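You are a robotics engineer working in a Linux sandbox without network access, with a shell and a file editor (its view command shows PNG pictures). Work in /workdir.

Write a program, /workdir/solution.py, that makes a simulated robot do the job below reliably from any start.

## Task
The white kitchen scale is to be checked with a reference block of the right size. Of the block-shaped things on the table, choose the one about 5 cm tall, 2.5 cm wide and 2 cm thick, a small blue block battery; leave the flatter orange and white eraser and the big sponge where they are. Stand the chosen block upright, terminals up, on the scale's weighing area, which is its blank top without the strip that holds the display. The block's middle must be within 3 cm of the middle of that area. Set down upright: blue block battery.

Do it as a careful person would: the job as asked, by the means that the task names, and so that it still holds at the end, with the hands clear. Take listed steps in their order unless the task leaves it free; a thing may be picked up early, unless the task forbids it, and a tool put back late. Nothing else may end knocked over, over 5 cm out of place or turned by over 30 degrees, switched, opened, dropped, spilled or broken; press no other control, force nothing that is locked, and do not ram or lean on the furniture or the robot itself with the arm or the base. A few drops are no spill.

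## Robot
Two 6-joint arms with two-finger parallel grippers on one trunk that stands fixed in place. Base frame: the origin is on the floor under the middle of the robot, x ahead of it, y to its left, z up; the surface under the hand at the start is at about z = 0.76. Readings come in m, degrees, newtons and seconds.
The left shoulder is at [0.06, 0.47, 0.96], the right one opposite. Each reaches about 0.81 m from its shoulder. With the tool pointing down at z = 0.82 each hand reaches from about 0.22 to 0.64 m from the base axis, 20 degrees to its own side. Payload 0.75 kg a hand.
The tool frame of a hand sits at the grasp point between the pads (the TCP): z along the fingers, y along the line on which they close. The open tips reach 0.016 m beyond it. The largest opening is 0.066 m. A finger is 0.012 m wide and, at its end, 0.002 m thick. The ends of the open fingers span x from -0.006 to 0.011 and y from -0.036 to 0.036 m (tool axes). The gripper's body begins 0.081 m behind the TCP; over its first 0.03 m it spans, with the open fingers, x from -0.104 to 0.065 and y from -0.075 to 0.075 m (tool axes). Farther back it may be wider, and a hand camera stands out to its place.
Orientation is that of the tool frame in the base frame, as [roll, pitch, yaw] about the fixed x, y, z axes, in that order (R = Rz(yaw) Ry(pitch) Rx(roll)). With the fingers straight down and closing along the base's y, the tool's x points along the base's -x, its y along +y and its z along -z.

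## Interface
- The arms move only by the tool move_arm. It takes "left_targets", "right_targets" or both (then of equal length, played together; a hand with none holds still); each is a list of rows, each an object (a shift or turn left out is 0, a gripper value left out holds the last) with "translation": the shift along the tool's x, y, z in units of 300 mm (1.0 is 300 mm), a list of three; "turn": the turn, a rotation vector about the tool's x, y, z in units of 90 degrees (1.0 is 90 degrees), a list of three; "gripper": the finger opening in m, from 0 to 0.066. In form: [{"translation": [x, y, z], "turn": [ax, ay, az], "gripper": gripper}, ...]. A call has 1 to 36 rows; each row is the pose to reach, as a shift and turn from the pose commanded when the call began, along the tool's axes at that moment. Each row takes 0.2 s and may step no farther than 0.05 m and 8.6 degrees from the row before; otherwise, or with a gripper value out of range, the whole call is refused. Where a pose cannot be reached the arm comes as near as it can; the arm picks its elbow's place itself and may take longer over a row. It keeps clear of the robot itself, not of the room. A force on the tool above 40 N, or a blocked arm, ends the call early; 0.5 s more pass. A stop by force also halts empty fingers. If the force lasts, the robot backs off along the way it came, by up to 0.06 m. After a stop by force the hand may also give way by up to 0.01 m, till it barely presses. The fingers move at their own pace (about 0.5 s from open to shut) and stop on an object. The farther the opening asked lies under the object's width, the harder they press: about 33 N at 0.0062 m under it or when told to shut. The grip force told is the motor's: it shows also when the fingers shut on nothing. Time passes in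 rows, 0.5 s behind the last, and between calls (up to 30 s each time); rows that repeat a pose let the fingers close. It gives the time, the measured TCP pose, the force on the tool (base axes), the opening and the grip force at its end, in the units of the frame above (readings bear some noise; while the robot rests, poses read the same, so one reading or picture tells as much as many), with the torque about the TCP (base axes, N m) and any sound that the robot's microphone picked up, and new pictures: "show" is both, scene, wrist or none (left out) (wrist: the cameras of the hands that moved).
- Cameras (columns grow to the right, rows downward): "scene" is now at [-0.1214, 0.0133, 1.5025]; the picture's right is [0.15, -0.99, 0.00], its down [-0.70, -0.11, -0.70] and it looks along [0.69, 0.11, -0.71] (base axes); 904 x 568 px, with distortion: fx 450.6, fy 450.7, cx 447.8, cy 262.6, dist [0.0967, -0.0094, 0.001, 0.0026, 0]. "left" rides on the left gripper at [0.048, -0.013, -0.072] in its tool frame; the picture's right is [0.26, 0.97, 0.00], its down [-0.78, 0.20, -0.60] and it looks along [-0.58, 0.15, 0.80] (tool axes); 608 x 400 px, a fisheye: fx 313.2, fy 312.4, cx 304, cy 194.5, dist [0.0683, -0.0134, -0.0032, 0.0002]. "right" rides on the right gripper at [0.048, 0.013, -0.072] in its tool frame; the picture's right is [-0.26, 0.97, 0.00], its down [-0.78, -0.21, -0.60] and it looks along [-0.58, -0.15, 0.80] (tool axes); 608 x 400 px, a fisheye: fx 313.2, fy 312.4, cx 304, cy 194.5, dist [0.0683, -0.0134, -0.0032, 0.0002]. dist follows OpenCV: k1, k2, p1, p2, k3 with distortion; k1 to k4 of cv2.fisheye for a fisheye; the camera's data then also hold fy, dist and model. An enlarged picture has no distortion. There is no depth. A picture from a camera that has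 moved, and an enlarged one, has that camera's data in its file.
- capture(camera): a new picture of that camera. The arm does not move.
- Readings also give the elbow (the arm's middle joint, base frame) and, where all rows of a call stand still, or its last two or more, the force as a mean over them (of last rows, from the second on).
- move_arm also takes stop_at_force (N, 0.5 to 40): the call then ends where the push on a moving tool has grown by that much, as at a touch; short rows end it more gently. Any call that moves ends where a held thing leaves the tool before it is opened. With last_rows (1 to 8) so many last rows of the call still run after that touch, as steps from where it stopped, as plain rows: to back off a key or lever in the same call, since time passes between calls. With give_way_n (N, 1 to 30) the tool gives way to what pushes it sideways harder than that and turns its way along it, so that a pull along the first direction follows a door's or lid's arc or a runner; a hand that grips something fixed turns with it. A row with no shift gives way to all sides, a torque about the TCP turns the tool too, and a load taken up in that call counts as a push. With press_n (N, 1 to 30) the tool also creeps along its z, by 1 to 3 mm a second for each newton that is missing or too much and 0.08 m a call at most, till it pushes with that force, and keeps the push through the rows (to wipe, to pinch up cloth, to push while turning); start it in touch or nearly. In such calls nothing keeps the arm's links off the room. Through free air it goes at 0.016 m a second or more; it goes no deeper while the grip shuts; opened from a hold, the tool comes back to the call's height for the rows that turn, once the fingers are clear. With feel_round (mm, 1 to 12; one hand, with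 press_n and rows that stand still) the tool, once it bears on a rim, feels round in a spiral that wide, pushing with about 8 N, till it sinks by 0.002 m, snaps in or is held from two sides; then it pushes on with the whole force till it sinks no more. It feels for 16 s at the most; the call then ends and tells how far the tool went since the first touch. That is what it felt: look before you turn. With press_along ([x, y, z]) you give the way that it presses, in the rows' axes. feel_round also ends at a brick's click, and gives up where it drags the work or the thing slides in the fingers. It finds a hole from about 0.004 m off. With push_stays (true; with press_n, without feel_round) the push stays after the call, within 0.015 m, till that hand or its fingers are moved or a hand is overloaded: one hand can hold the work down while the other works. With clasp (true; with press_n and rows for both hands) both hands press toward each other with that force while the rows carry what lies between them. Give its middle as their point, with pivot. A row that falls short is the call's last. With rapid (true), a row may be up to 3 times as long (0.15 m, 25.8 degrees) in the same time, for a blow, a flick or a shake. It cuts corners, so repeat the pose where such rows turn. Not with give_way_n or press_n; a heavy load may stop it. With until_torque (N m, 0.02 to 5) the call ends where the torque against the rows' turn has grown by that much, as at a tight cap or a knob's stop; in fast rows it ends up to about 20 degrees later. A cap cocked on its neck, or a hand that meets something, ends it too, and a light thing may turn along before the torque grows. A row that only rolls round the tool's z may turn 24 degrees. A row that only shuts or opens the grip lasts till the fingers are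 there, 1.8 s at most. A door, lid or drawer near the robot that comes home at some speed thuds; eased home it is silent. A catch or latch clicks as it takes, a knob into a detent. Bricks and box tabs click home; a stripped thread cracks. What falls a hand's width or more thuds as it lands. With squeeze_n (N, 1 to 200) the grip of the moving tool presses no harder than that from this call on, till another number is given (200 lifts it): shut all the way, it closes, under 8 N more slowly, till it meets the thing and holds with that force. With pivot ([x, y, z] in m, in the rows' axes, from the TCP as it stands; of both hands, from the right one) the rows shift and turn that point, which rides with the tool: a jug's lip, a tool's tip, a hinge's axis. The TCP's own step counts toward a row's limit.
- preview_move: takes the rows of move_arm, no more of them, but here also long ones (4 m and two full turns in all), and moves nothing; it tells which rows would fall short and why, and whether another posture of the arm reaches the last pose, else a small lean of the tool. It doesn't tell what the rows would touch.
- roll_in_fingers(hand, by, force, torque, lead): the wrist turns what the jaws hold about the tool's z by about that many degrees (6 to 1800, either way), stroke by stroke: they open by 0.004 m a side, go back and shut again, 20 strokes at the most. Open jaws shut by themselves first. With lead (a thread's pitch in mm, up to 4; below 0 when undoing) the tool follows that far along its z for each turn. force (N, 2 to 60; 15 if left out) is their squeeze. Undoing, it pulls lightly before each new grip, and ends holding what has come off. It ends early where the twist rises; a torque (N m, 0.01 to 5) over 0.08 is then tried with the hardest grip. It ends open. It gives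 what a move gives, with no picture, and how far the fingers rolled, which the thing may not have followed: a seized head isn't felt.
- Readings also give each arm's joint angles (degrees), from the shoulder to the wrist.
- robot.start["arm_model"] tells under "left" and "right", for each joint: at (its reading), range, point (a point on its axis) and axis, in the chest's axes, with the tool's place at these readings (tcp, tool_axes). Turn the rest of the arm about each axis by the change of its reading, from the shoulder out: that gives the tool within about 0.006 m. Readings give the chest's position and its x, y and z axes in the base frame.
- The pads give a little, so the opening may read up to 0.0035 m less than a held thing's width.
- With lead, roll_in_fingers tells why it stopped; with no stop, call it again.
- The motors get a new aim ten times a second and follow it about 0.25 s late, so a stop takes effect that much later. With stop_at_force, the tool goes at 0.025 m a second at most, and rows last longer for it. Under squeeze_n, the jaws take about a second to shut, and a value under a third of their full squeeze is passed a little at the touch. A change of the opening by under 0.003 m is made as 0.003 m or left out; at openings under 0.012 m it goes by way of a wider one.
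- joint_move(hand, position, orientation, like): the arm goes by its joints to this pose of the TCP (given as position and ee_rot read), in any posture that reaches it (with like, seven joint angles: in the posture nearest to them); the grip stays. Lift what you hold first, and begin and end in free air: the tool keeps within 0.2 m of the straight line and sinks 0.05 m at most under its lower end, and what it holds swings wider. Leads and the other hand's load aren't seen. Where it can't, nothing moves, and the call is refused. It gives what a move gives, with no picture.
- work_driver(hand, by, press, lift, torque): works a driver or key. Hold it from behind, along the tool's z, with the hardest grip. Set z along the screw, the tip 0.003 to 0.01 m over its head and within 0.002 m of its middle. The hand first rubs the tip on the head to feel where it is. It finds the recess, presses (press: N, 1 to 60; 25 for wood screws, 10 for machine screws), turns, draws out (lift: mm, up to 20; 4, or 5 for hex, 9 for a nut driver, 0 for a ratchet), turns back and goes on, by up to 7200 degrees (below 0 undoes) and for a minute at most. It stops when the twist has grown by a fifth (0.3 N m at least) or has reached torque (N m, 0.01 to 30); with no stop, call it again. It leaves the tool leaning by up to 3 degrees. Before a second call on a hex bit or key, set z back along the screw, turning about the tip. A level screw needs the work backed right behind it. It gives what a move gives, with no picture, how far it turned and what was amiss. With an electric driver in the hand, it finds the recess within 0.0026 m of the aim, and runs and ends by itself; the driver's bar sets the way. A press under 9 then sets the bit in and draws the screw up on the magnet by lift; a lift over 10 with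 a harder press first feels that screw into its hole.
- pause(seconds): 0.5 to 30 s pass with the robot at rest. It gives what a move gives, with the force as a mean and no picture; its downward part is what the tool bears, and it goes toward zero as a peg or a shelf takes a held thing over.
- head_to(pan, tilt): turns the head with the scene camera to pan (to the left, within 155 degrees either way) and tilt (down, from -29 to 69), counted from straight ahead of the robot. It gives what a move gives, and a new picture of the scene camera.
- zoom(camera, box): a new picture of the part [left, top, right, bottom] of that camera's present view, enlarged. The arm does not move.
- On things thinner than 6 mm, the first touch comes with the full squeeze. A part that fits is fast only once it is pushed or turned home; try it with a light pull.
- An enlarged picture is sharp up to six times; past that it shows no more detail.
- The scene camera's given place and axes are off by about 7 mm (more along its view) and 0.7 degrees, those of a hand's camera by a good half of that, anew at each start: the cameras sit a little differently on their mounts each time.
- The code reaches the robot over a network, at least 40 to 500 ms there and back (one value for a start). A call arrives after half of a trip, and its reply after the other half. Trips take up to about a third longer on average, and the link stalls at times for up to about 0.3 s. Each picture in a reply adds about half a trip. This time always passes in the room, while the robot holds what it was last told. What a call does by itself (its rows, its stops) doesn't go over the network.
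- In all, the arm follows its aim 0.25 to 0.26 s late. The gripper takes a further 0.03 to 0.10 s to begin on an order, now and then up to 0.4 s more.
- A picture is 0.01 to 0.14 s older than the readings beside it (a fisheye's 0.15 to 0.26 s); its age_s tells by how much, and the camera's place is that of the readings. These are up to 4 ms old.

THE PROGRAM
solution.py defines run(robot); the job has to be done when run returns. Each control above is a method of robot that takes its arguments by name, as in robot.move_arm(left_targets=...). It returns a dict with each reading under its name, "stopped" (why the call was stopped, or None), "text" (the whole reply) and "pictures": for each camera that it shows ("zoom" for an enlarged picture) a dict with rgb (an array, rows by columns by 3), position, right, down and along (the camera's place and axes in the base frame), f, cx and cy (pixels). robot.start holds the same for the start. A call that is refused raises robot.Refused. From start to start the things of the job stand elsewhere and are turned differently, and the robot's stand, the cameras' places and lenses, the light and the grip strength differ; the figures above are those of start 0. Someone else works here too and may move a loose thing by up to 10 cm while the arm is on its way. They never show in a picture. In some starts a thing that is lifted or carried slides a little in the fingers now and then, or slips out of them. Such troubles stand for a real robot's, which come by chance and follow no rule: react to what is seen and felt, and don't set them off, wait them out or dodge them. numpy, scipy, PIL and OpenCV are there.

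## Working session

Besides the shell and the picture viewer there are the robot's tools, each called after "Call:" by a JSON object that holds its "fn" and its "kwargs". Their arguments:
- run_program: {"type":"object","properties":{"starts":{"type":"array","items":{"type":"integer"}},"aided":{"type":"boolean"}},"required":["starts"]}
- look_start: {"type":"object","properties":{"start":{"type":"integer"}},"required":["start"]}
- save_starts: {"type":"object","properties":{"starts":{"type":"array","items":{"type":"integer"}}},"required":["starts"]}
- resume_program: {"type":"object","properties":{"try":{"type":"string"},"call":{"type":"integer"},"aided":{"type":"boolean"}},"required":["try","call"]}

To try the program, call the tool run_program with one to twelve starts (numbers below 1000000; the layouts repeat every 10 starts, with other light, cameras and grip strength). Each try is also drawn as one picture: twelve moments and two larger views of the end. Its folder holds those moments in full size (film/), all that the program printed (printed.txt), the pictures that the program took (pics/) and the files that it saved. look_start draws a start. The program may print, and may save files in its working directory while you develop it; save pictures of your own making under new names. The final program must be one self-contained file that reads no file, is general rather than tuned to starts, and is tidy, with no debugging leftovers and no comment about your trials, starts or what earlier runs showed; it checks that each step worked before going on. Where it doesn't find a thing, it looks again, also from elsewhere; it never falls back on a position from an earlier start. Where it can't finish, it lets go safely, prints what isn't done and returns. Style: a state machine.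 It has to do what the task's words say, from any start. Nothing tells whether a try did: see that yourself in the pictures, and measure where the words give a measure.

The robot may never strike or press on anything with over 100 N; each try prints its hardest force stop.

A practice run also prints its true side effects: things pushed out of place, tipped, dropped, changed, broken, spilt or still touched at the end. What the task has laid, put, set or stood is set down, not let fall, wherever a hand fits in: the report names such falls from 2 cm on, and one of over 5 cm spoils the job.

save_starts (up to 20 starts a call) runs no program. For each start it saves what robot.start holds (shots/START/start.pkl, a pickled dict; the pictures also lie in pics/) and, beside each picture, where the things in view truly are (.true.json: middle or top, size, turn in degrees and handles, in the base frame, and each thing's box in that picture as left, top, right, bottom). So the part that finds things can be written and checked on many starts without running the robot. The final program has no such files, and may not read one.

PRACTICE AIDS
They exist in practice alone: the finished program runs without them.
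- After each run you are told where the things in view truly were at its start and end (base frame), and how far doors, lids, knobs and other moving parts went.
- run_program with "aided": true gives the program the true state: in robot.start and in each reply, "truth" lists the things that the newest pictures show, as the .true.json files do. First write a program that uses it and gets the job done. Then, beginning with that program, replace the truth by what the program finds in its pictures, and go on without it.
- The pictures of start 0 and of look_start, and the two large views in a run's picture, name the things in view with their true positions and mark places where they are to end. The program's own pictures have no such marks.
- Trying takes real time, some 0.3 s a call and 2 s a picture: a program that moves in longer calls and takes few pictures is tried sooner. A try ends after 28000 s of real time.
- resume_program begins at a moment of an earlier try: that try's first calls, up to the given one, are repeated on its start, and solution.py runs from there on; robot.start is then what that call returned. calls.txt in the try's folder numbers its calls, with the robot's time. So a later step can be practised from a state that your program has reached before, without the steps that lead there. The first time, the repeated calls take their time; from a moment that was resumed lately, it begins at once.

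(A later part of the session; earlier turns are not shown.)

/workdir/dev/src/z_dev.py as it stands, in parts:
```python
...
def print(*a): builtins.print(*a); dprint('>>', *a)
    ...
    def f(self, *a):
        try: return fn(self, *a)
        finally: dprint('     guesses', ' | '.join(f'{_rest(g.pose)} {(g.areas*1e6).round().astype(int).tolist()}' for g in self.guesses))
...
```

Call:
{"fn": "run_program", "kwargs": {"starts": [20,21,22,23,24,25,26,27,28,29], "aided": true}}

```text
start 20: the program ran to its end; ended at 62 s after 45 calls; force stops 0; side effects: none; picture: runs/019_start20/film.png
truly, at the start (base frame, m): block battery middle [0.379, 0.098, 0.784], turned -36.0 degrees; kitchen scale pan top [0.438, -0.05, 0.778], turned -90.0 degrees; pencil eraser middle [0.37, 0.23, 0.766], turned -90.0 degrees; kitchen scale tare button middle [0.334, -0.105, 0.779], slid to -0.0 (shut 0.0, open 0.002); sponge middle [0.43, 0.35, 0.776]; kitchen scale middle [0.42, -0.05, 0.769], turned -90.0 degrees; teddy card middle [0.588, 0.261, 0.762], turned -92.0 degrees; battery card middle [0.589, 0.292, 0.762], turned -91.0 degrees; tomato card middle [0.622, 0.258, 0.762], turned -105.0 degrees; banana peel card middle [0.595, -0.025, 0.762], turned -59.0 degrees
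truly, at the end (base frame, m): block battery middle [0.435, -0.049, 0.802], turned -50.0 degrees; kitchen scale pan top [0.438, -0.05, 0.778], turned -90.0 degrees; sponge middle [0.43, 0.35, 0.776]; pencil eraser middle [0.37, 0.23, 0.766], turned -90.0 degrees; battery card middle [0.589, 0.292, 0.762], turned -91.0 degrees; kitchen scale tare button middle [0.334, -0.105, 0.779], slid to -0.0 (shut 0.0, open 0.002); apple core card middle [0.6, -0.3, 0.762], turned -82.0 degrees; teddy card middle [0.588, 0.261, 0.762], turned -92.0 degrees; tomato card middle [0.622, 0.258, 0.762], turned -105.0 degrees; fish bone card middle [0.671, -0.426, 0.763], turned -83.0 degrees; plaster card middle [0.671, -0.475, 0.763], turned -89.0 degrees; bottle card middle [0.635, -0.235, 0.762], turned -119.0 degrees
truly, parts that move: kitchen scale tare button slides from 0 (shut) to 2 (open) mm: -0 at the start, -0 to -0 on the way, -0 at the end
Done: the battery stands on the scale, 3 mm from the middle of the weighing area.

start 21: the program ran to its end; ended at 68 s after 52 calls; force stops 0; side effects: none; picture: runs/019_start21/film.png
truly, at the start (base frame, m): block battery middle [0.42, 0.166, 0.784], turned 85.0 degrees; kitchen scale pan top [0.438, -0.05, 0.778], turned -90.0 degrees; pencil eraser middle [0.37, 0.23, 0.766], turned -90.0 degrees; kitchen scale tare button middle [0.334, -0.105, 0.779], slid to -0.0 (shut 0.0, open 0.002); sponge middle [0.43, 0.35, 0.776]; kitchen scale middle [0.42, -0.05, 0.769], turned -90.0 degrees; teddy card middle [0.588, 0.261, 0.762], turned -92.0 degrees; battery card middle [0.589, 0.292, 0.762], turned -91.0 degrees; tomato card middle [0.622, 0.258, 0.762], turned -105.0 degrees; banana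 peel card middle [0.595, -0.025, 0.762], turned -59.0 degrees; cigarette end card middle [0.725, 0.23, 0.762], turned -121.0 degrees; light bulb card middle [0.59, -0.165, 0.762], turned -57.0 degrees
truly, at the end (base frame, m): block battery middle [0.435, -0.052, 0.802], turned -10.0 degrees; kitchen scale pan top [0.438, -0.05, 0.778], turned -90.0 degrees; sponge middle [0.43, 0.35, 0.776]; pencil eraser middle [0.37, 0.23, 0.766], turned -90.0 degrees; kitchen scale tare button middle [0.334, -0.105, 0.779], slid to -0.0 (shut 0.0, open 0.002); battery card middle [0.589, 0.292, 0.762], turned -91.0 degrees; apple core card middle [0.6, -0.3, 0.762], turned -82.0 degrees; teddy card middle [0.588, 0.261, 0.762], turned -92.0 degrees; tomato card middle [0.622, 0.258, 0.762], turned -105.0 degrees; fish bone card middle [0.671, -0.427, 0.763], turned -83.0 degrees; plaster card middle [0.671, -0.476, 0.763], turned -89.0 degrees
truly, parts that move: kitchen scale tare button slides from 0 (shut) to 2 (open) mm: -0 at the start, -0 to -0 on the way, -0 at the end
Done: the battery stands on the scale, 4 mm from the middle of the weighing area.

start 22: the program ran to its end; ended at 68 s after 48 calls; force stops 0; side effects: none; picture: runs/019_start22/film.png
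truly, at the start (base frame, m): block battery middle [0.507, 0.115, 0.784], turned -164.0 degrees; kitchen scale pan top [0.438, -0.15, 0.778], turned -90.0 degrees; kitchen scale tare button middle [0.334, -0.205, 0.779], slid to -0.0 (shut 0.0, open 0.002); kitchen scale middle [0.42, -0.15, 0.769], turned -90.0 degrees; pencil eraser middle [0.37, 0.13, 0.766], turned -90.0 degrees; sponge middle [0.43, 0.25, 0.776]; banana peel card middle [0.595, -0.125, 0.762], turned -59.0 degrees; teddy card middle [0.588, 0.161, 0.762], turned -92.0 degrees; battery card middle [0.589, 0.192, 0.762], turned -91.0 degrees; light bulb card middle [0.59, -0.265, 0.762], turned -57.0 degrees; cracked cup card middle [0.625, -0.195, 0.762], turned -89.0 degrees; tomato card middle [0.622, 0.158, 0.762], turned -105.0 degrees
truly, at the end (base frame, m): block battery middle [0.439, -0.15, 0.802], turned 130.0 degrees; kitchen scale pan top [0.438, -0.15, 0.778], turned -90.0 degrees; sponge middle [0.43, 0.25, 0.776]; kitchen scale tare button middle [0.334, -0.205, 0.779], slid to -0.0 (shut 0.0, open 0.002); kitchen scale middle [0.42, -0.15, 0.769], turned -90.0 degrees; apple core card middle [0.6, -0.4, 0.762], turned -82.0 degrees; pencil eraser middle [0.37, 0.13, 0.766], turned -90.0 degrees; light bulb card middle [0.59, -0.265, 0.762], turned -57.0 degrees; bottle card middle [0.635, -0.335, 0.762], turned -119.0 degrees; battery card middle [0.589, 0.192, 0.762], turned -91.0 degrees
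truly, parts that move: kitchen scale tare button slides from 0 (shut) to 2 (open) mm: -0 at the start, -0 to -0 on the way, -0 at the end
Done: the battery stands on the scale, 1 mm from the middle of the weighing area.

start 23: the program ran to its end; ended at 59 s after 52 calls; force stops 0; side effects: none; picture: runs/019_start23/film.png
truly, at the start (base frame, m): block battery middle [0.37, 0.125, 0.784], turned 50.0 degrees; kitchen scale pan top [0.438, -0.05, 0.778], turned -90.0 degrees; kitchen scale tare button middle [0.334, -0.105, 0.779], slid to -0.0 (shut 0.0, open 0.002); pencil eraser middle [0.37, 0.23, 0.766], turned -90.0 degrees; kitchen scale middle [0.42, -0.05, 0.769], turned -90.0 degrees; sponge middle [0.43, 0.35, 0.776]; teddy card middle [0.588, 0.261, 0.762], turned -92.0 degrees; battery card middle [0.589, 0.292, 0.762], turned -91.0 degrees; tomato card middle [0.622, 0.258, 0.762], turned -105.0 degrees; banana peel card middle [0.595, -0.025, 0.762], turned -59.0 degrees; light bulb card middle [0.59, -0.165, 0.762], turned -57.0 degrees; cracked cup card middle [0.625, -0.095, 0.762], turned -89.0 degrees
truly, at the end (base frame, m): block battery middle [0.44, -0.051, 0.802], turned -11.0 degrees; kitchen scale pan top [0.438, -0.05, 0.778], turned -90.0 degrees; sponge middle [0.43, 0.35, 0.776]; pencil eraser middle [0.37, 0.23, 0.766], turned -90.0 degrees; battery card middle [0.589, 0.292, 0.762], turned -91.0 degrees; kitchen scale tare button middle [0.334, -0.105, 0.779], slid to -0.0 (shut 0.0, open 0.002); apple core card middle [0.6, -0.3, 0.762], turned -82.0 degrees; teddy card middle [0.588, 0.261, 0.762], turned -92.0 degrees; tomato card middle [0.622, 0.258, 0.762], turned -105.0 degrees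; fish bone card middle [0.671, -0.426, 0.763], turned -83.0 degrees; plaster card middle [0.671, -0.475, 0.763], turned -89.0 degrees
truly, parts that move: kitchen scale tare button slides from 0 (shut) to 2 (open) mm: -0 at the start, -0 to -0 on the way, -0 at the end
Done: the battery stands on the scale, 1 mm from the middle of the weighing area.

start 24: the program ran to its end; ended at 64 s after 48 calls; force stops 0; side effects: none; picture: runs/019_start24/film.png
truly, at the start (base frame, m): block battery middle [0.365, 0.121, 0.784], turned -11.0 degrees; kitchen scale pan top [0.488, -0.05, 0.778], turned -90.0 degrees; kitchen scale tare button middle [0.384, -0.105, 0.779], slid to -0.0 (shut 0.0, open 0.002); pencil eraser middle [0.42, 0.23, 0.766], turned -90.0 degrees; kitchen scale middle [0.47, -0.05, 0.769], turned -90.0 degrees; sponge middle [0.48, 0.35, 0.776]
truly, at the end (base frame, m): block battery middle [0.491, -0.05, 0.802], turned -40.0 degrees; kitchen scale pan top [0.488, -0.05, 0.778], turned -90.0 degrees; sponge middle [0.48, 0.35, 0.776]; pencil eraser middle [0.42, 0.23, 0.766], turned -90.0 degrees; kitchen scale tare button middle [0.384, -0.105, 0.779], slid to -0.0 (shut 0.0, open 0.002); battery card middle [0.639, 0.292, 0.762], turned -91.0 degrees; apple core card middle [0.65, -0.3, 0.762], turned -82.0 degrees; teddy card middle [0.638, 0.261, 0.762], turned -92.0 degrees
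truly, parts that move: kitchen scale tare button slides from 0 (shut) to 2 (open) mm: -0 at the start, -0 to -0 on the way, -0 at the end
Done: the battery stands on the scale, 2 mm from the middle of the weighing area.

start 25: the program ran to its end; ended at 76 s after 53 calls; force stops 0; side effects: none; picture: runs/019_start25/film.png
truly, at the start (base frame, m): block battery middle [0.421, 0.17, 0.784], turned -112.0 degrees; kitchen scale pan top [0.438, -0.15, 0.778], turned -90.0 degrees; pencil eraser middle [0.37, 0.13, 0.766], turned -90.0 degrees; sponge middle [0.43, 0.25, 0.776]; kitchen scale tare button middle [0.334, -0.205, 0.779], slid to -0.0 (shut 0.0, open 0.002); kitchen scale middle [0.42, -0.15, 0.769], turned -90.0 degrees; teddy card middle [0.588, 0.161, 0.762], turned -92.0 degrees; battery card middle [0.589, 0.192, 0.762], turned -91.0 degrees; tomato card middle [0.622, 0.158, 0.762], turned -105.0 degrees; banana peel card middle [0.595, -0.125, 0.762], turned -59.0 degrees
truly, at the end (base frame, m): block battery middle [0.442, -0.155, 0.802], turned 130.0 degrees; kitchen scale pan top [0.438, -0.15, 0.778], turned -90.0 degrees; sponge middle [0.43, 0.25, 0.776]; kitchen scale tare button middle [0.334, -0.205, 0.779], slid to -0.0 (shut 0.0, open 0.002); kitchen scale middle [0.42, -0.15, 0.769], turned -90.0 degrees; apple core card middle [0.6, -0.4, 0.762], turned -82.0 degrees; pencil eraser middle [0.37, 0.13, 0.766], turned -90.0 degrees; light bulb card middle [0.59, -0.265, 0.762], turned -57.0 degrees; bottle card middle [0.635, -0.335, 0.762], turned -119.0 degrees; battery card middle [0.589, 0.192, 0.762], turned -91.0 degrees
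truly, parts that move: kitchen scale tare button slides from 0 (shut) to 2 (open) mm: -0 at the start, -0 to -0 on the way, -0 at the end
Done: the battery stands on the scale, 6 mm from the middle of the weighing area.

start 26: the program ran to its end; ended at 71 s after 48 calls; force stops 0; side effects: none; picture: runs/019_start26/film.png
truly, at the start (base frame, m): block battery middle [0.46, 0.092, 0.784], turned 137.0 degrees; kitchen scale pan top [0.438, -0.15, 0.778], turned -90.0 degrees; kitchen scale tare button middle [0.334, -0.205, 0.779], slid to -0.0 (shut 0.0, open 0.002); pencil eraser middle [0.37, 0.13, 0.766], turned -90.0 degrees; kitchen scale middle [0.42, -0.15, 0.769], turned -90.0 degrees; sponge middle [0.43, 0.25, 0.776]; teddy card middle [0.588, 0.161, 0.762], turned -92.0 degrees; battery card middle [0.589, 0.192, 0.762], turned -91.0 degrees; banana peel card middle [0.595, -0.125, 0.762], turned -59.0 degrees; tomato card middle [0.622, 0.158, 0.762], turned -105.0 degrees; light bulb card middle [0.59, -0.265, 0.762], turned -57.0 degrees; cracked cup card middle [0.625, -0.195, 0.762], turned -89.0 degrees
truly, at the end (base frame, m): block battery middle [0.439, -0.146, 0.802], turned 30.0 degrees; kitchen scale pan top [0.438, -0.15, 0.778], turned -90.0 degrees; sponge middle [0.43, 0.25, 0.776]; kitchen scale tare button middle [0.334, -0.205, 0.779], slid to -0.0 (shut 0.0, open 0.002); kitchen scale middle [0.42, -0.15, 0.769], turned -90.0 degrees; apple core card middle [0.6, -0.4, 0.762], turned -82.0 degrees; pencil eraser middle [0.37, 0.13, 0.766], turned -90.0 degrees; light bulb card middle [0.59, -0.265, 0.762], turned -57.0 degrees; bottle card middle [0.635, -0.335, 0.762], turned -119.0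 degrees; battery card middle [0.589, 0.192, 0.762], turned -91.0 degrees
truly, parts that move: kitchen scale tare button slides from 0 (shut) to 2 (open) mm: -0 at the start, -0 to -0 on the way, -0 at the end
Done: the battery stands on the scale, 4 mm from the middle of the weighing area.

start 27: the program ran to its end; ended at 66 s after 48 calls; force stops 0; side effects: none; picture: runs/019_start27/film.png
truly, at the start (base frame, m): block battery middle [0.506, 0.204, 0.784], turned -19.0 degrees; kitchen scale pan top [0.438, -0.1, 0.778], turned -90.0 degrees; sponge middle [0.43, 0.3, 0.776]; kitchen scale tare button middle [0.334, -0.155, 0.779], slid to -0.0 (shut 0.0, open 0.002); pencil eraser middle [0.37, 0.18, 0.766], turned -90.0 degrees; kitchen scale middle [0.42, -0.1, 0.769], turned -90.0 degrees; battery card middle [0.589, 0.242, 0.762], turned -91.0 degrees; teddy card middle [0.588, 0.211, 0.762], turned -92.0 degrees; tomato card middle [0.622, 0.208, 0.762], turned -105.0 degrees; banana peel card middle [0.595, -0.075, 0.762], turned -59.0 degrees; cigarette end card middle [0.725, 0.18, 0.762], turned -121.0 degrees; light bulb card middle [0.59, -0.215, 0.762], turned -57.0 degrees; cracked cup card middle [0.625, -0.145, 0.762], turned -89.0 degrees; green recycling bin middle [0.775, 0.247, 0.785], turned -139.0 degrees
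truly, at the end (base frame, m): block battery middle [0.441, -0.104, 0.802], turned 19.0 degrees; kitchen scale pan top [0.438, -0.1, 0.778], turned -90.0 degrees; sponge middle [0.43, 0.3, 0.776]; pencil eraser middle [0.37, 0.18, 0.766], turned -90.0 degrees; kitchen scale tare button middle [0.334, -0.155, 0.779], slid to -0.0 (shut 0.0, open 0.002); apple core card middle [0.6, -0.35, 0.762], turned -82.0 degrees; battery card middle [0.589, 0.242, 0.762], turned -91.0 degrees; kitchen scale middle [0.42, -0.1, 0.769], turned -90.0 degrees; teddy card middle [0.588, 0.211, 0.762], turned -92.0 degrees; light bulb card middle [0.59, -0.215, 0.762], turned -57.0 degrees; bottle card middle [0.635, -0.285, 0.762], turned -119.0 degrees; fish bone card middle [0.671, -0.477, 0.763], turned -83.0 degrees
truly, parts that move: kitchen scale tare button slides from 0 (shut) to 2 (open) mm: -0 at the start, -0 to -0 on the way, -0 at the end
Done: the battery stands on the scale, 5 mm from the middle of the weighing area.

start 28: the program ran to its end; ended at 73 s after 49 calls; force stops 0; side effects: none; picture: runs/019_start28/film.png
truly, at the start (base frame, m): block battery middle [0.494, 0.203, 0.784], turned 155.0 degrees; kitchen scale pan top [0.438, -0.05, 0.778], turned -90.0 degrees; kitchen scale tare button middle [0.334, -0.105, 0.779], slid to -0.0 (shut 0.0, open 0.002); sponge middle [0.43, 0.35, 0.776]; pencil eraser middle [0.37, 0.23, 0.766], turned -90.0 degrees; kitchen scale middle [0.42, -0.05, 0.769], turned -90.0 degrees; teddy card middle [0.588, 0.261, 0.762], turned -92.0 degrees; battery card middle [0.589, 0.292, 0.762], turned -91.0 degrees; tomato card middle [0.622, 0.258, 0.762], turned -105.0 degrees; banana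 peel card middle [0.595, -0.025, 0.762], turned -59.0 degrees; light bulb card middle [0.59, -0.165, 0.762], turned -57.0 degrees; cracked cup card middle [0.625, -0.095, 0.762], turned -89.0 degrees; cigarette end card middle [0.725, 0.23, 0.762], turned -121.0 degrees; bottle card middle [0.635, -0.235, 0.762], turned -119.0 degrees; apple core card middle [0.6, -0.3, 0.762], turned -82.0 degrees; toothbrush card middle [0.685, -0.155, 0.762], turned -99.0 degrees
truly, at the end (base frame, m): block battery middle [0.435, -0.05, 0.802], turned 130.0 degrees; kitchen scale pan top [0.438, -0.05, 0.778], turned -90.0 degrees; sponge middle [0.43, 0.35, 0.776]; pencil eraser middle [0.37, 0.23, 0.766], turned -90.0 degrees; battery card middle [0.589, 0.292, 0.762], turned -91.0 degrees; kitchen scale tare button middle [0.334, -0.105, 0.779], slid to -0.0 (shut 0.0, open 0.002); apple core card middle [0.6, -0.3, 0.762], turned -82.0 degrees; teddy card middle [0.588, 0.261, 0.762], turned -92.0 degrees; tomato card middle [0.622, 0.258, 0.762], turned -105.0 degrees; fish bone card middle [0.671, -0.426, 0.763], turned -83.0 degrees; plaster card middle [0.671, -0.475, 0.763], turned -89.0 degrees; bottle card middle [0.635, -0.235, 0.762], turned -119.0 degrees
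truly, parts that move: kitchen scale tare button slides from 0 (shut) to 2 (open) mm: -0 at the start, -0 to -0 on the way, -0 at the end
Done: the battery stands on the scale, 4 mm from the middle of the weighing area.

start 29: the program ran to its end; ended at 445 s after 310 calls; force stops 0; side effects: none; picture: runs/019_start29/film.png
truly, at the start (base frame, m): block battery middle [0.507, 0.188, 0.784], turned 101.0 degrees; kitchen scale pan top [0.438, -0.15, 0.778], turned -90.0 degrees; kitchen scale tare button middle [0.334, -0.205, 0.779], slid to -0.0 (shut 0.0, open 0.002); kitchen scale middle [0.42, -0.15, 0.769], turned -90.0 degrees; pencil eraser middle [0.37, 0.13, 0.766], turned -90.0 degrees; sponge middle [0.43, 0.25, 0.776]; banana peel card middle [0.595, -0.125, 0.762], turned -59.0 degrees; light bulb card middle [0.59, -0.265, 0.762], turned -57.0 degrees; cracked cup card middle [0.625, -0.195, 0.762], turned -89.0 degrees; bottle card middle [0.635, -0.335, 0.762], turned -119.0 degrees; teddy card middle [0.588, 0.161, 0.762], turned -92.0 degrees; apple core card middle [0.6, -0.4, 0.762], turned -82.0 degrees; battery card middle [0.589, 0.192, 0.762], turned -91.0 degrees; toothbrush card middle [0.685, -0.255, 0.762], turned -99.0 degrees; tomato card middle [0.622, 0.158, 0.762], turned -105.0 degrees
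truly, at the end (base frame, m): block battery middle [0.434, -0.137, 0.802], turned 30.0 degrees; kitchen scale pan top [0.438, -0.15, 0.778], turned -90.0 degrees; sponge middle [0.43, 0.25, 0.776]; kitchen scale tare button middle [0.334, -0.205, 0.779], slid to -0.0 (shut 0.0, open 0.002); kitchen scale middle [0.42, -0.15, 0.769], turned -90.0 degrees; apple core card middle [0.6, -0.4, 0.762], turned -82.0 degrees; pencil eraser middle [0.37, 0.13, 0.766], turned -90.0 degrees; light bulb card middle [0.59, -0.265, 0.762], turned -57.0 degrees; bottle card middle [0.635, -0.335, 0.762], turned -119.0 degrees; battery card middle [0.589, 0.192, 0.762], turned -91.0 degrees; fish bone card middle [0.671, -0.527, 0.763], turned -83.0 degrees
truly, parts that move: kitchen scale tare button slides from 0 (shut) to 2 (open) mm: -0 at the start, -0 to -0 on the way, -0 at the end
Setback in carry: stopped in row 8 (left hand): the held thing left the tool; the commanded pose is now the measured one
Done: the battery stands on the scale, 14 mm from the middle of the weighing area.
```

```bash
cd /workdir; V=g python3 dev/sum.py 019 29; cat runs/019_start29/printed.txt | head
```

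```text
== 019_start29
   guesses up783 [97, 391, 229, 291] | flat768 [266, 254, 329, 264]
  judge 4.6 [512, 191, 783] x100 z[-0.0, 0.0, 1.0] T[0.507, 0.188, 0.784] y101.0 t0
   guesses up783 [199, 608, 443, 420] | flat768 [970, 910, 983, 921]
  grip left [-17, 51, 84, -69, 44, 111] tilt 45 cam-low w 17 at [ 3.5  0.  13.5] 0.0163 [0.511, 0.188, 0.784] y98.0 t0
   >> Setback in carry: stopped in row 8 (left hand): the held thing left the tool; the commanded pose is now the measured one
   guesses flat768 [357, 136, 319, 174] | up!783 [217, 357, 186, 406]
  judge 56.8 [553, 158, 768] x99 z[0.99, 0.15, 0.0] T[0.55, 0.155, 0.769] y99.0 t90
   guesses flat768 [692, 236, 657, 255] | up!783 [713, 947, 687, 1057]
  grip left [-34, 65, 45, 3, 64, -49] tilt 8 cam-low w 26 at [ 0.  13.9  1.2] 0.0255 [0.551, 0.155, 0.769] y99.0 t90
   [-52, 54, 62, -4, 56, 4] touch want 780 got 784 7 steps Fz [2, 6, 5, 9, 1] T[0.391, 0.033, 0.769] y31.0 t91
   guesses flat768 [285, 81, 293, 80] | edge773 [166, 309, 185, 286]
  judge 110.1 [393, 39, 768] x-150 z[-0.5, 0.86, -0.0] T[0.391, 0.033, 0.769] y31.0 t90
   guesses flat768 [613, 176, 621, 166] | edge773 [661, 819, 694, 769]
  grip left [-52, 61, 54, -3, 65, 4] tilt 0 cam-low w 26 at [ 0. 10.  3.] 0.0255 [0.392, 0.034, 0.769] y30.0 t90
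   [-53, 59, 53, -3, 67, -57] touch want 778 got 779 10 steps Fz [4, 6, 12, 11, 6] T[0.393, 0.031, 0.769] y91.0 t90
   guesses flat768 [250, 29, 228, 56] | up!783 [201, 290, 161, 341]
  judge 167.1 [394, 36, 768] x90 z[1.0, 0.0, -0.0] T[0.393, 0.031, 0.769] y91.0 t90
   guesses flat768 [609, 136, 584, 158] | up!783 [870, 973, 807, 1096]
  grip left [-52, 63, 51, -3, 66, -56] tilt 0 mount-low w 26 at [ 0. 10.  3.] 0.0255 [0.393, 0.033, 0.769] y90.0 t90
   [-52, 63, 51, -3, 66, -56] touch want 774 got 776 12 steps Fz [3, 6, 10, 12, 5] T[0.393, 0.033, 0.769] y91.0 t90
   guesses flat768 [271, 43, 217, 70] | up!783 [214, 306, 174, 355]
  judge 215.8 [394, 38, 768] x90 z[1.0, 0.0, -0.0] T[0.393, 0.033, 0.769] y91.0 t90
   guesses flat768 [627, 148, 570, 166] | up!783 [876, 980, 810, 1100]
  grip left [-52, 62, 52, -3, 66, -56] tilt 0 mount-low w 26 at [ 0. 10.  3.] 0.0255 [0.393, 0.037, 0.769] y90.0 t90
   [-52, 62, 52, -3, 66, -56] touch want 776 got 778 11 steps Fz [4, 9, 8, 14, 5] T[0.393, 0.037, 0.769] y90.0 t90
   guesses flat768 [266, 39, 242, 68] | up!783 [208, 309, 166, 372]
  judge 263.1 [394, 41, 768] x90 z[1.0, -0.0, -0.0] T[0.393, 0.037, 0.769] y90.0 t90
   guesses flat768 [622, 144, 591, 170] | up!783 [884, 986, 810, 1127]
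  grip left [-51, 62, 53, -3, 65, -55] tilt 0 mount-low w 26 at [ 0. 10.  3.] 0.0255 [0.393, 0.04, 0.769] y90.0 t90
   [-51, 62, 53, -3, 65, -55] touch want 776 got 789 9 steps Fz [10, 14, 13, 17, 11] T[0.397, 0.034, 0.769] y90.0 t90
   guesses flat768 [274, 43, 237, 69] | up!783 [210, 307, 168, 373]
  judge 310.3 [398, 39, 768] x90 z[1.0, -0.0, -0.0] T[0.397, 0.034, 0.769] y90.0 t90
   guesses flat768 [619, 147, 585, 164] | up!783 [872, 978, 802, 1121]
  grip left [-51, 62, 51, -3, 66, -55] tilt 0 mount-low w 26 at [ 0. 10.  3.] 0.0255 [0.397, 0.036, 0.77] y90.0 t90
   [-52, 61, 49, -3, 69, 4] touch want 781 got 782 9 steps Fz [3, 7, 8, 12, 3] T[0.394, 0.032, 0.769] y31.0 t90
   guesses flat768 [285, 79, 293, 79] | edge773 [170, 297, 170, 273]
  judge 369.4 [396, 39, 768] x30 z[0.5, -0.86, 0.0] T[0.394, 0.032, 0.769] y31.0 t90
   guesses flat768 [535, 37, 393, 246] | edge773 [544, 658, 558, 653]
  grip right [42, 73, 42, 50, 64, -98] tilt 45 cam-low w 26 at [ 0.   9.9 12.9] 0.0255 [0.401, 0.039, 0.769] y29.0 t90
   [54, 58, 53, -30, 86, -55] touch want 818 got 813 10 steps Fz [4, 5, 8, 10, 2] T[0.436, -0.141, 0.803] y30.0 t8
   guesses up801 [85, 352, 236, 246] | flat786 [379, 305, 435, 259]
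   >> Done: the battery stands on the scale, 14 mm from the middle of the weighing area.
  judge 442.6 [435, -132, 801] x29 z[-0.0, -0.0, 1.0] T[0.434, -0.137, 0.802] y30.0 t0
   surv judg plan cali plan appr line clos grip carr carr carr reco with surv judg plan appr line clos grip carr carr set_ with surv judg plan appr line clos grip carr carr set_ with surv judg plan appr line clos grip carr put_ with surv judg plan appr line clos grip carr put_ with surv judg plan appr line clos grip carr put_ with surv judg plan appr line clos grip carr carr set_ with surv judg plan 
Setback in carry: stopped in row 8 (left hand): the held thing left the tool; the commanded pose is now the measured one
Done: the battery stands on the scale, 14 mm from the middle of the weighing area.
```

View /workdir/runs/019_start29/film.png

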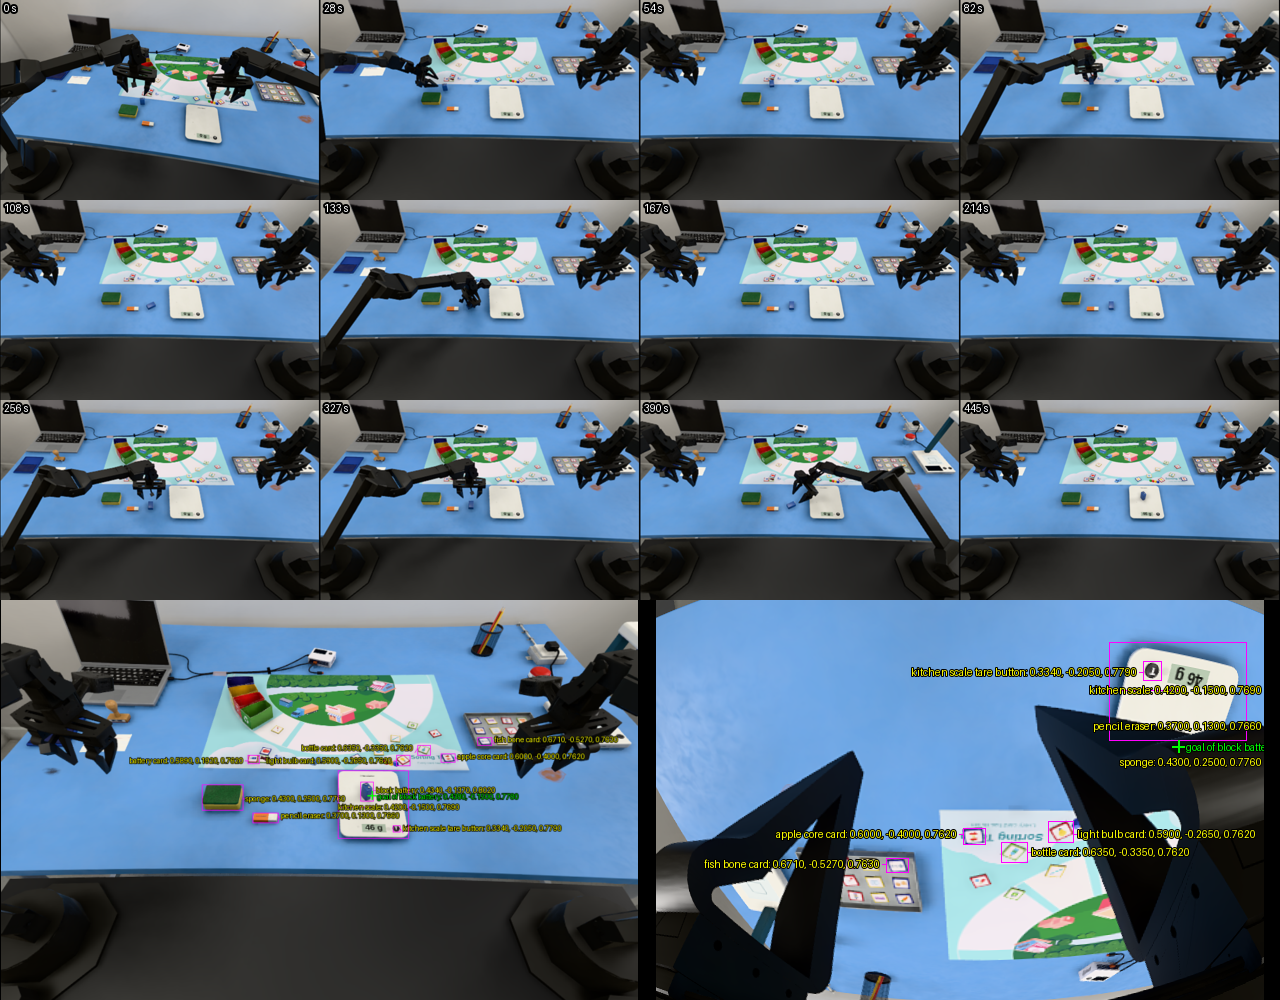

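```bash
cd /workdir; awk '/t=28[0-9]|t=29[0-9]|t=30[0-9]/{f=1} f{print} /t=310/{exit}' runs/019_start29/out.txt | cut -c1-230 | head -30; echo ......; awk '/t=369.4/{f=1} f{print}' runs/019_start29/out.txt | cut -c1-230 | tail -42; echo; sed -n 1,45p runs/019_start29/out.txt | cut -c1-230 | tail -22
```

```text
[line_up] t=282.3 cpu=0.5 left q=[-52, 57, 51, -3, 71, -56] gap=0.0661 bat=[394, 41, 768] x90 z[1.0, -0.0, -0.0] T[0.393, 0.037, 0.769] y90.0 t90
     move n=4 z=778.3 e=[-1.5  0.1 -0.3] dq=[-0.  -0.1  0.2 -0.1  0.1  0.1]
     fit bat d=[ 0.1 -0.8  1. ] [-0.1  0.1 -0.2] seen 1.00 m 1.00 -> [394, 40, 770] x89 z[1.0, -0.01, -0.0] T[0.393, 0.037, 0.769] y90.0 t90
[close_in] t=286.3 cpu=0.5 left q=[-51, 62, 53, -3, 65, -55] gap=0.0619 bat=[394, 41, 768] x90 z[1.0, -0.0, -0.0] T[0.393, 0.037, 0.769] y90.0 t90
     fit bat d=[0.1 3.3 0.6] [-0.2  1.2 -0.1] seen 1.00 m 0.95 -> [394, 44, 770] x89 z[1.0, -0.01, -0.02] T[0.393, 0.04, 0.769] y90.0 t90
[grip] t=288.8 cpu=0.6 left q=[-51, 62, 53, -3, 65, -55] gap=0.0255 bat=[394, 41, 768] x90 z[1.0, -0.0, -0.0] T[0.393, 0.04, 0.769] y90.0 t90
[carry] t=288.8 cpu=0.0 left q=[-51, 62, 53, -3, 65, -55] gap=0.0255 bat=[394, 41, 768] x90 z[1.0, -0.0, -0.0] T[0.393, 0.04, 0.769] y90.0 t90
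   goal None
     move n=2 z=789.8 e=[ 0.2 -0.1 -0.4] dq=[ 0.  -0.   0.  -0.2 -0.1  0. ]
     touch want 776 got 789 [793.5, 793.4, 793.2, 793.0, 792.6, 792.6, 792.9, 792.8, 793.0] Fz [10, 14, 13, 17, 11] T[0.397, 0.034, 0.769] y90.0 t90
[put_back] t=300.4 cpu=0.1 left q=[-52, 61, 52, -3, 65, -56] gap=0.0616 bat=[394, 44, 770] x90 z[1.0, -0.01, -0.0] T[0.397, 0.034, 0.769] y90.0 t90
     move n=6 z=844.6 e=[ 0.6  0.9 -2.2] dq=[ 0.1  0.3 -0.3 -0.1  0.2 -0.3]
[withdraw] t=302.8 cpu=0.0 left q=[-51, 56, 50, -3, 73, -56] gap=0.0616 bat=[394, 44, 770] x90 z[1.0, -0.01, -0.0] T[0.397, 0.034, 0.769] y90.0 t90
     move n=16 z=1030.6 e=[ 0.3 -1.1  0.5] dq=[-0.4 -0.  -0.1  0.1 -0.1 -0.4]
     guesses flat768 [274, 43, 237, 69] | up!783 [210, 307, 168, 373]
[survey] t=310.3 cpu=3.1 left q=[-11, -6, 103, 0, 83, 0] gap=0.0661 bat=None T[0.397, 0.034, 0.769] y90.0 t90
......
[approach] t=384.6 cpu=1.2 right q=[36, 67, 47, 48, 70, -100] gap=0.0661 bat=[396, 39, 768] x30 z[0.5, -0.86, 0.0] T[0.394, 0.032, 0.769] y31.0 t90
   tilt 45 cam-low w 26 at [ 0.   9.9 12.9] err [ 0.3  0.1 -0.1  0.8 -1.4 -3.3] [-5.5 -4.6  0. ]
     move n=3 z=812.9 e=[ 4.  -0.1  1.2] dq=[-0.2  0.2 -0.6 -0.1 -0.1  0.3]
     fit bat d=[-0.8  0.4 -0.2] [0.2 0.  0.2] seen 1.00 m 1.00 -> [395, 42, 768] x29 z[0.49, -0.87, -0.01] T[0.394, 0.032, 0.769] y31.0 t90
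     move n=1 z=812.8 e=[ 0.7 -0.1  1.3] dq=[-0.1  0.1 -0.4  0.   0.4  0.2]
     fit bat d=[-0.6  0.3  0.1] [ 0.1 -0.   0.4] seen 1.00 m 1.00 -> [394, 42, 768] x30 z[0.5, -0.87, -0.01] T[0.394, 0.032, 0.769] y31.0 t90
[line_up] t=390.2 cpu=1.4 right q=[39, 68, 46, 49, 68, -98] gap=0.0661 bat=[396, 39, 768] x30 z[0.5, -0.86, 0.0] T[0.394, 0.032, 0.769] y31.0 t90
     move n=5 z=780.7 e=[ 4.  -1.1  3. ] dq=[-0.4 -0.3  0.  -0.  -0.1  0. ]
     fit bat d=[-0.8 -0.1 -1.1] [ 0.   0.  -0.2] seen 1.00 m 1.00 -> [393, 42, 767] x30 z[0.5, -0.87, -0.01] T[0.394, 0.032, 0.769] y31.0 t90
     move n=1 z=780.6 e=[ 5.6 -0.3  4. ] dq=[-0.5 -0.1 -0.3  0.4 -0.  -0. ]
     fit bat d=[ 0.1  0.2 -0.1] [ 0.   0.  -0.1] seen 1.00 m 1.00 -> [394, 42, 767] x30 z[0.49, -0.87, -0.01] T[0.394, 0.032, 0.769] y31.0 t90
     move n=1 z=780.6 e=[ 5.5 -0.5  4.1] dq=[-0.5 -0.2 -0.2  0.5  0.  -0. ]
     fit bat d=[0.  0.  0.1] [ 0.  0. -0.] seen 1.00 m 1.00 -> [394, 42, 767] x30 z[0.49, -0.87, -0.01] T[0.394, 0.032, 0.769] y31.0 t90
[close_in] t=398.8 cpu=1.6 right q=[42, 73, 42, 51, 65, -98] gap=0.0619 bat=[396, 39, 768] x30 z[0.5, -0.86, 0.0] T[0.394, 0.032, 0.769] y31.0 t90
     fit bat d=[6.7 4.2 0.9] [-1.2 -0.6 -0.1] seen 1.00 m 0.88 -> [400, 47, 768] x29 z[0.49, -0.87, 0.01] T[0.401, 0.039, 0.769] y29.0 t90
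[grip] t=401.3 cpu=0.6 right q=[42, 73, 42, 50, 64, -98] gap=0.0255 bat=[396, 39, 768] x30 z[0.5, -0.86, 0.0] T[0.401, 0.039, 0.769] y29.0 t90
     move n=6 z=846.0 e=[-2.1  1.3  1.2] dq=[ 0.3  0.  -0.3 -0.4  0.3  0.1]
     fit bat d=[ 0.2  0.4 -0.2] [ 0.6  0.2 -0.1] seen 1.00 m 0.89 -> [398, 48, 833] x30 z[0.5, -0.87, 0.01] T[0.399, 0.041, 0.834] y30.0 t90
[carry] t=404.7 cpu=1.3 right q=[42, 67, 42, 48, 69, -92] gap=0.0255 bat=[396, 39, 768] x30 z[0.5, -0.86, 0.0] T[0.399, 0.041, 0.834] y30.0 t90
   goal [439, -145, 801] x40 z[0.0, 0.0, 1.0]
     move n=22 z=836.4 e=[-2.8  0.6 -2. ] dq=[ 0.2 -0.1  0.2  0.5 -0.1 -0.4]
     fit bat d=[ 3.5 -4.4 -0.1] [-8.8 -7.6  0.2] seen 1.00 m 0.83 -> [440, -149, 822] x40 z[-0.13, 0.17, 0.98] T[0.438, -0.144, 0.831] y40.0 t3
[carry] t=412.5 cpu=1.3 right q=[58, 58, 60, -43, 83, -56] gap=0.0255 bat=[396, 39, 768] x30 z[0.5, -0.86, 0.0] T[0.438, -0.144, 0.831] y40.0 t3
   goal [439, -145, 801] x40 z[0.0, 0.0, 1.0]
     move n=6 z=841.1 e=[-1.   0.5 -0.9] dq=[-0.1  0.1 -0.3  0.6  0.2 -0.1]
     fit bat d=[-0.1  0.4 -0.2] [ 0.7  0.3 -0. ] seen 1.00 m 0.78 -> [438, -144, 823] x30 z[-0.0, 0.0, 1.0] T[0.437, -0.14, 0.833] y29.0 t9
[carry] t=417.0 cpu=1.5 right q=[54, 58, 53, -30, 86, -55] gap=0.0255 bat=[396, 39, 768] x30 z[0.5, -0.86, 0.0] T[0.437, -0.14, 0.833] y29.0 t9
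   goal [439, -145, 801] x30 z[0.0, 0.0, 1.0]
     move n=1 z=830.1 e=[-1.6  1.5 -1.8] dq=[ 0.2  0.3 -0.2  0.3  0.1 -0.2]
     touch want 818 got 813 [833.4, 829.3, 825.5, 824.3, 821.4, 817.3, 816.1, 815.9, 815.9, 816.0] Fz [4, 5, 8, 10, 2] T[0.436, -0.141, 0.803] y30.0 t8
     fit bat d=[-1.2  1.8 -0.7] [3.6 2.  0.1] seen 1.00 m 0.75 -> [436, -144, 795] x30 z[0.03, -0.03, 1.0] T[0.436, -0.141, 0.803] y30.0 t8
[set_down] t=431.7 cpu=0.6 right q=[54, 61, 54, -31, 83, -54] gap=0.0616 bat=[439, -145, 801] x30 z[0.0, 0.0, 1.0] T[0.434, -0.137, 0.802] y30.0 t0
     move n=6 z=867.4 e=[-1.4  1.5  1.6] dq=[ 0.1 -0.2  0.1  0.3  0.  -0.2]
[withdraw] t=434.3 cpu=0.0 right q=[57, 59, 46, -30, 92, -56] gap=0.0616 bat=[439, -145, 801] x30 z[0.0, 0.0, 1.0] T[0.434, -0.137, 0.802] y30.0 t0
     move n=16 z=1028.0 e=[ 0.8  0.9 -2.1] dq=[ 0.3  0.5 -0.  -0.2 -0.   0.2]
     guesses up801 [85, 352, 236, 246] | flat786 [379, 305, 435, 259]
[survey] t=442.6 cpu=3.7 right q=[11, -5, 103, 0, 84, 0] gap=0.0661 bat=None T[0.434, -0.137, 0.802] y30.0 t0
>> Done: the battery stands on the scale, 14 mm from the middle of the weighing area.
[judge] t=442.6 cpu=0.0 right q=[11, -5, 103, 0, 84, 0] gap=0.0661 bat=[435, -132, 801] x29 z[-0.0, -0.0, 1.0] T[0.434, -0.137, 0.802] y30.0 t0
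   scale [421, -145, 776] x-1 z[0.0, 0.0, 1.0] [0.42, -0.15, 0.769]
left lag [[-0.15, -5.38, -0.8, -0.07, -0.16, -0.13], [0.2, -1.0, -0.12, 0.19, 0.29, 0.06]]
right lag [[-0.17, -6.8, -0.54, -0.48, -0.4, -0.24], [0.31, -1.78, 0.46, 0.05, 0.19, 0.11]]

     fit bat d=[ 5.1 -0.2 -0.3] [-0.5 -0.4  1.1] seen 1.00 m 0.82 -> [516, 194, 784] x99 z[-0.01, 0.01, 1.0] T[0.511, 0.188, 0.784] y98.0 t0
[grip] t=33.5 cpu=0.7 left q=[-17, 51, 84, -69, 44, 111] gap=0.0163 bat=[512, 191, 783] x100 z[-0.0, 0.0, 1.0] T[0.511, 0.188, 0.784] y98.0 t0
     move n=3 z=824.8 e=[-3.2 -0.4 -2.9] dq=[-0.1  0.3  0.1  0.4  0.4 -0. ]
     fit bat d=[ -0.8   3.8 -10.8] [ 4.4 -0.2  0.9] seen 1.00 m 0.80 -> [512, 197, 799] x100 z[-0.01, -0.07, 1.0] T[0.508, 0.187, 0.796] y99.0 t7
[carry] t=36.9 cpu=1.4 left q=[-17, 47, 84, -66, 46, 106] gap=0.0163 bat=[512, 191, 783] x100 z[-0.0, 0.0, 1.0] T[0.508, 0.187, 0.796] y99.0 t7
   goal [439, -145, 801] x110 z[0.0, 0.0, 1.0]
     move n=2 z=838.8 e=[ 0.2 -0.1 -0.7] dq=[ 0.   0.1 -0.1  0.1 -0.1  0.4]
     fit bat d=[ 0.3 -1.1 -1.4] [ 1.8 -0.5  0.4] seen 1.00 m 0.85 -> [512, 196, 811] x99 z[-0.01, -0.1, 0.99] T[0.509, 0.187, 0.81] y98.0 t7
[carry] t=40.6 cpu=1.4 left q=[-17, 46, 84, -64, 46, 104] gap=0.0163 bat=[512, 191, 783] x100 z[-0.0, 0.0, 1.0] T[0.509, 0.187, 0.81] y98.0 t7
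   goal [439, -145, 801] x100 z[0.0, 0.0, 1.0]
     move n=21 z=840.1 e=[ 84.2 261.3 -10.5] dq=[ 26.9 -20.2  38.9 -18.5   8.9  44.4]
[carry] t=46.0 cpu=0.0 left q=[-26, 51, 72, -58, 43, 90] gap=0.0 bat=[512, 191, 783] x100 z[-0.0, 0.0, 1.0] T[0.55, 0.155, 0.769] y99.0 t90
   goal [439, -145, 801] x100 z[0.0, 0.0, 1.0]
>> Setback in carry: stopped in row 8 (left hand): the held thing left the tool; the commanded pose is now the measured one
[recover] t=46.0 cpu=0.0 left q=[-26, 51, 72, -58, 43, 90] gap=0.0 bat=[512, 191, 783] x100 z[-0.0, 0.0, 1.0] T[0.55, 0.155, 0.769] y99.0 t90
     move n=6 z=899.3 e=[ 2.  -1.9 11.4] dq=[-0.  -0.9 -0.3 -0.3  0.1  0.2]
[withdraw] t=48.4 cpu=0.0 left q=[-22, 42, 76, -55, 48, 89] gap=0.0 bat=[512, 191, 783] x100 z[-0.0, 0.0, 1.0] T[0.55, 0.155, 0.769] y99.0 t90
     move n=22 z=1030.6 e=[-0.3  0.3  0.5] dq=[ 0.2  0.1 -0.1 -0.2  0.3  0. ]
     guesses flat768 [357, 136, 319, 174] | up!783 [217, 357, 186, 406]
[survey] t=56.8 cpu=3.2 left q=[-11, -6, 103, 0, 83, 1] gap=0.0657 bat=None T[0.55, 0.155, 0.769] y99.0 t90
[judge] t=56.8 cpu=0.0 left q=[-11, -6, 103, 0, 83, 1] gap=0.0657 bat=[553, 158, 768] x99 z[0.99, 0.15, 0.0] T[0.55, 0.155, 0.769] y99.0 t90
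   scale [421, -145, 776] x-1 z[0.0, 0.0, 1.0] [0.42, -0.15, 0.769]
```

```bash
cd /workdir; cat dev/showfits.py; python3 - <<'P'
import pickle,numpy as np
L=pickle.load(open('runs/019_start29/log.pkl','rb'))
for c,t,kw,r in L:
    if 384<r.get('time_s',0)<403 and c=='move_arm': print(t,r['time_s'],r['right_position'],r['right_force'],r['right_wrist_torque'],r['right_joint angles'])
P
```

```text
exec(open('/workdir/dev/lib.py').read())
run=sys.argv[1]; tags=sys.argv[2].split(',') if len(sys.argv)>2 else None
L=pickle.load(open(f'runs/{run}/log.pkl','rb')); F=pickle.load(open(f'runs/{run}/fits.pkl','rb'))
ims=[]
for n,(tag,kind,k,cat,cax,pat,pax,fat,fax,seen,m) in enumerate(F):
    if tags and tag not in tags and str(n) not in tags: continue
    pic=list(L[k][3]['pictures'].values())[0]
    if pic.get('model')!='fisheye': continue
    v=View(pic); v.camera=Pose(cat,cax)
    im=draw(v,BATTERY if kind=='bat' else PLATE,[Pose(pat,pax),Pose(fat,fax)],crop=1.8 if kind=='bat' else None)
    im=cv2.resize(im,(320,320),interpolation=cv2.INTER_AREA)
    cv2.putText(im,f'{n} {tag} {seen:.2f} {m:.2f}',(4,16),0,.5,(0,255,0),1); ims.append(im)
while len(ims)%4: ims.append(ims[0]*0)
out=np.vstack([np.hstack(ims[i:i+4]) for i in range(0,len(ims),4)])
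cv2.imwrite('dev/a.png',out[...,::-1]); print(out.shape)
approach 384.6 [0.4341, -0.0231, 0.8149] [5.6, 3.8, 3.8] [-0.06, 0.29, 0.26] [36.2, 55.7, 0.0, 58.5, 48.2, 70.0, -99.8]
line_up 388.0 [0.426, -0.0001, 0.8125] [-11.4, -10.1, 3.7] [-0.16, 0.19, 0.38] [38.6, 56.8, 0.0, 56.8, 48.7, 67.7, -97.8]
line_up 390.2 [0.4222, 0.0002, 0.8124] [7.3, 7.5, -6.1] [0.03, -0.35, -0.29] [38.7, 56.8, 0.0, 57.0, 49.0, 68.3, -98.1]
close_in 392.5 [0.4222, 0.0007, 0.8131] [11.4, 7.8, -6.3] [0.0, 0.04, 0.07] [38.8, 56.7, 0.0, 57.0, 49.0, 68.3, -98.1]
close_in 394.7 [0.4086, 0.0294, 0.7803] [-17.8, -20.3, 8.3] [-0.16, 0.09, 0.29] [41.9, 62.1, 0.0, 52.8, 49.9, 64.9, -97.4]
close_in 396.7 [0.4092, 0.0301, 0.7802] [15.4, 6.7, 7.6] [-0.31, 0.38, 0.58] [41.8, 62.1, 0.0, 53.0, 50.6, 64.6, -97.7]
close_in 398.8 [0.4092, 0.0301, 0.7802] [0.8, -5.2, 9.2] [0.06, 0.07, 0.0] [41.8, 62.1, 0.0, 53.1, 50.7, 64.6, -97.7]
grip 401.3 [0.4066, 0.0316, 0.7803] [11.8, 5.5, 8.7] [-0.3, 0.32, 0.36] [42.2, 62.0, 0.0, 53.1, 50.4, 64.5, -97.7]
```

```bash
cd /workdir; python3 - <<'P'
import pickle
F=pickle.load(open('runs/019_start29/fits.pkl','rb'))
print([(n,f[0]) for n,f in enumerate(F)][-14:])
P
python3 dev/showfits.py 019_start29 $(python3 -c "
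import pickle
F=pickle.load(open('runs/019_start29/fits.pkl','rb'))
print(','.join([str(n) for n,f in enumerate(F) if f[1]=='bat' and f[0] in('close_in','grip','carry','set_down')][-8:]))")
```

```text
[(56, 'calibrate'), (57, 'approach'), (58, 'approach'), (59, 'line_up'), (60, 'line_up'), (61, 'close_in'), (62, 'close_in'), (63, 'close_in'), (64, 'grip'), (65, 'carry'), (66, 'carry'), (67, 'carry'), (68, 'set_down'), (69, 'survey')]
(640, 1280, 3)
```

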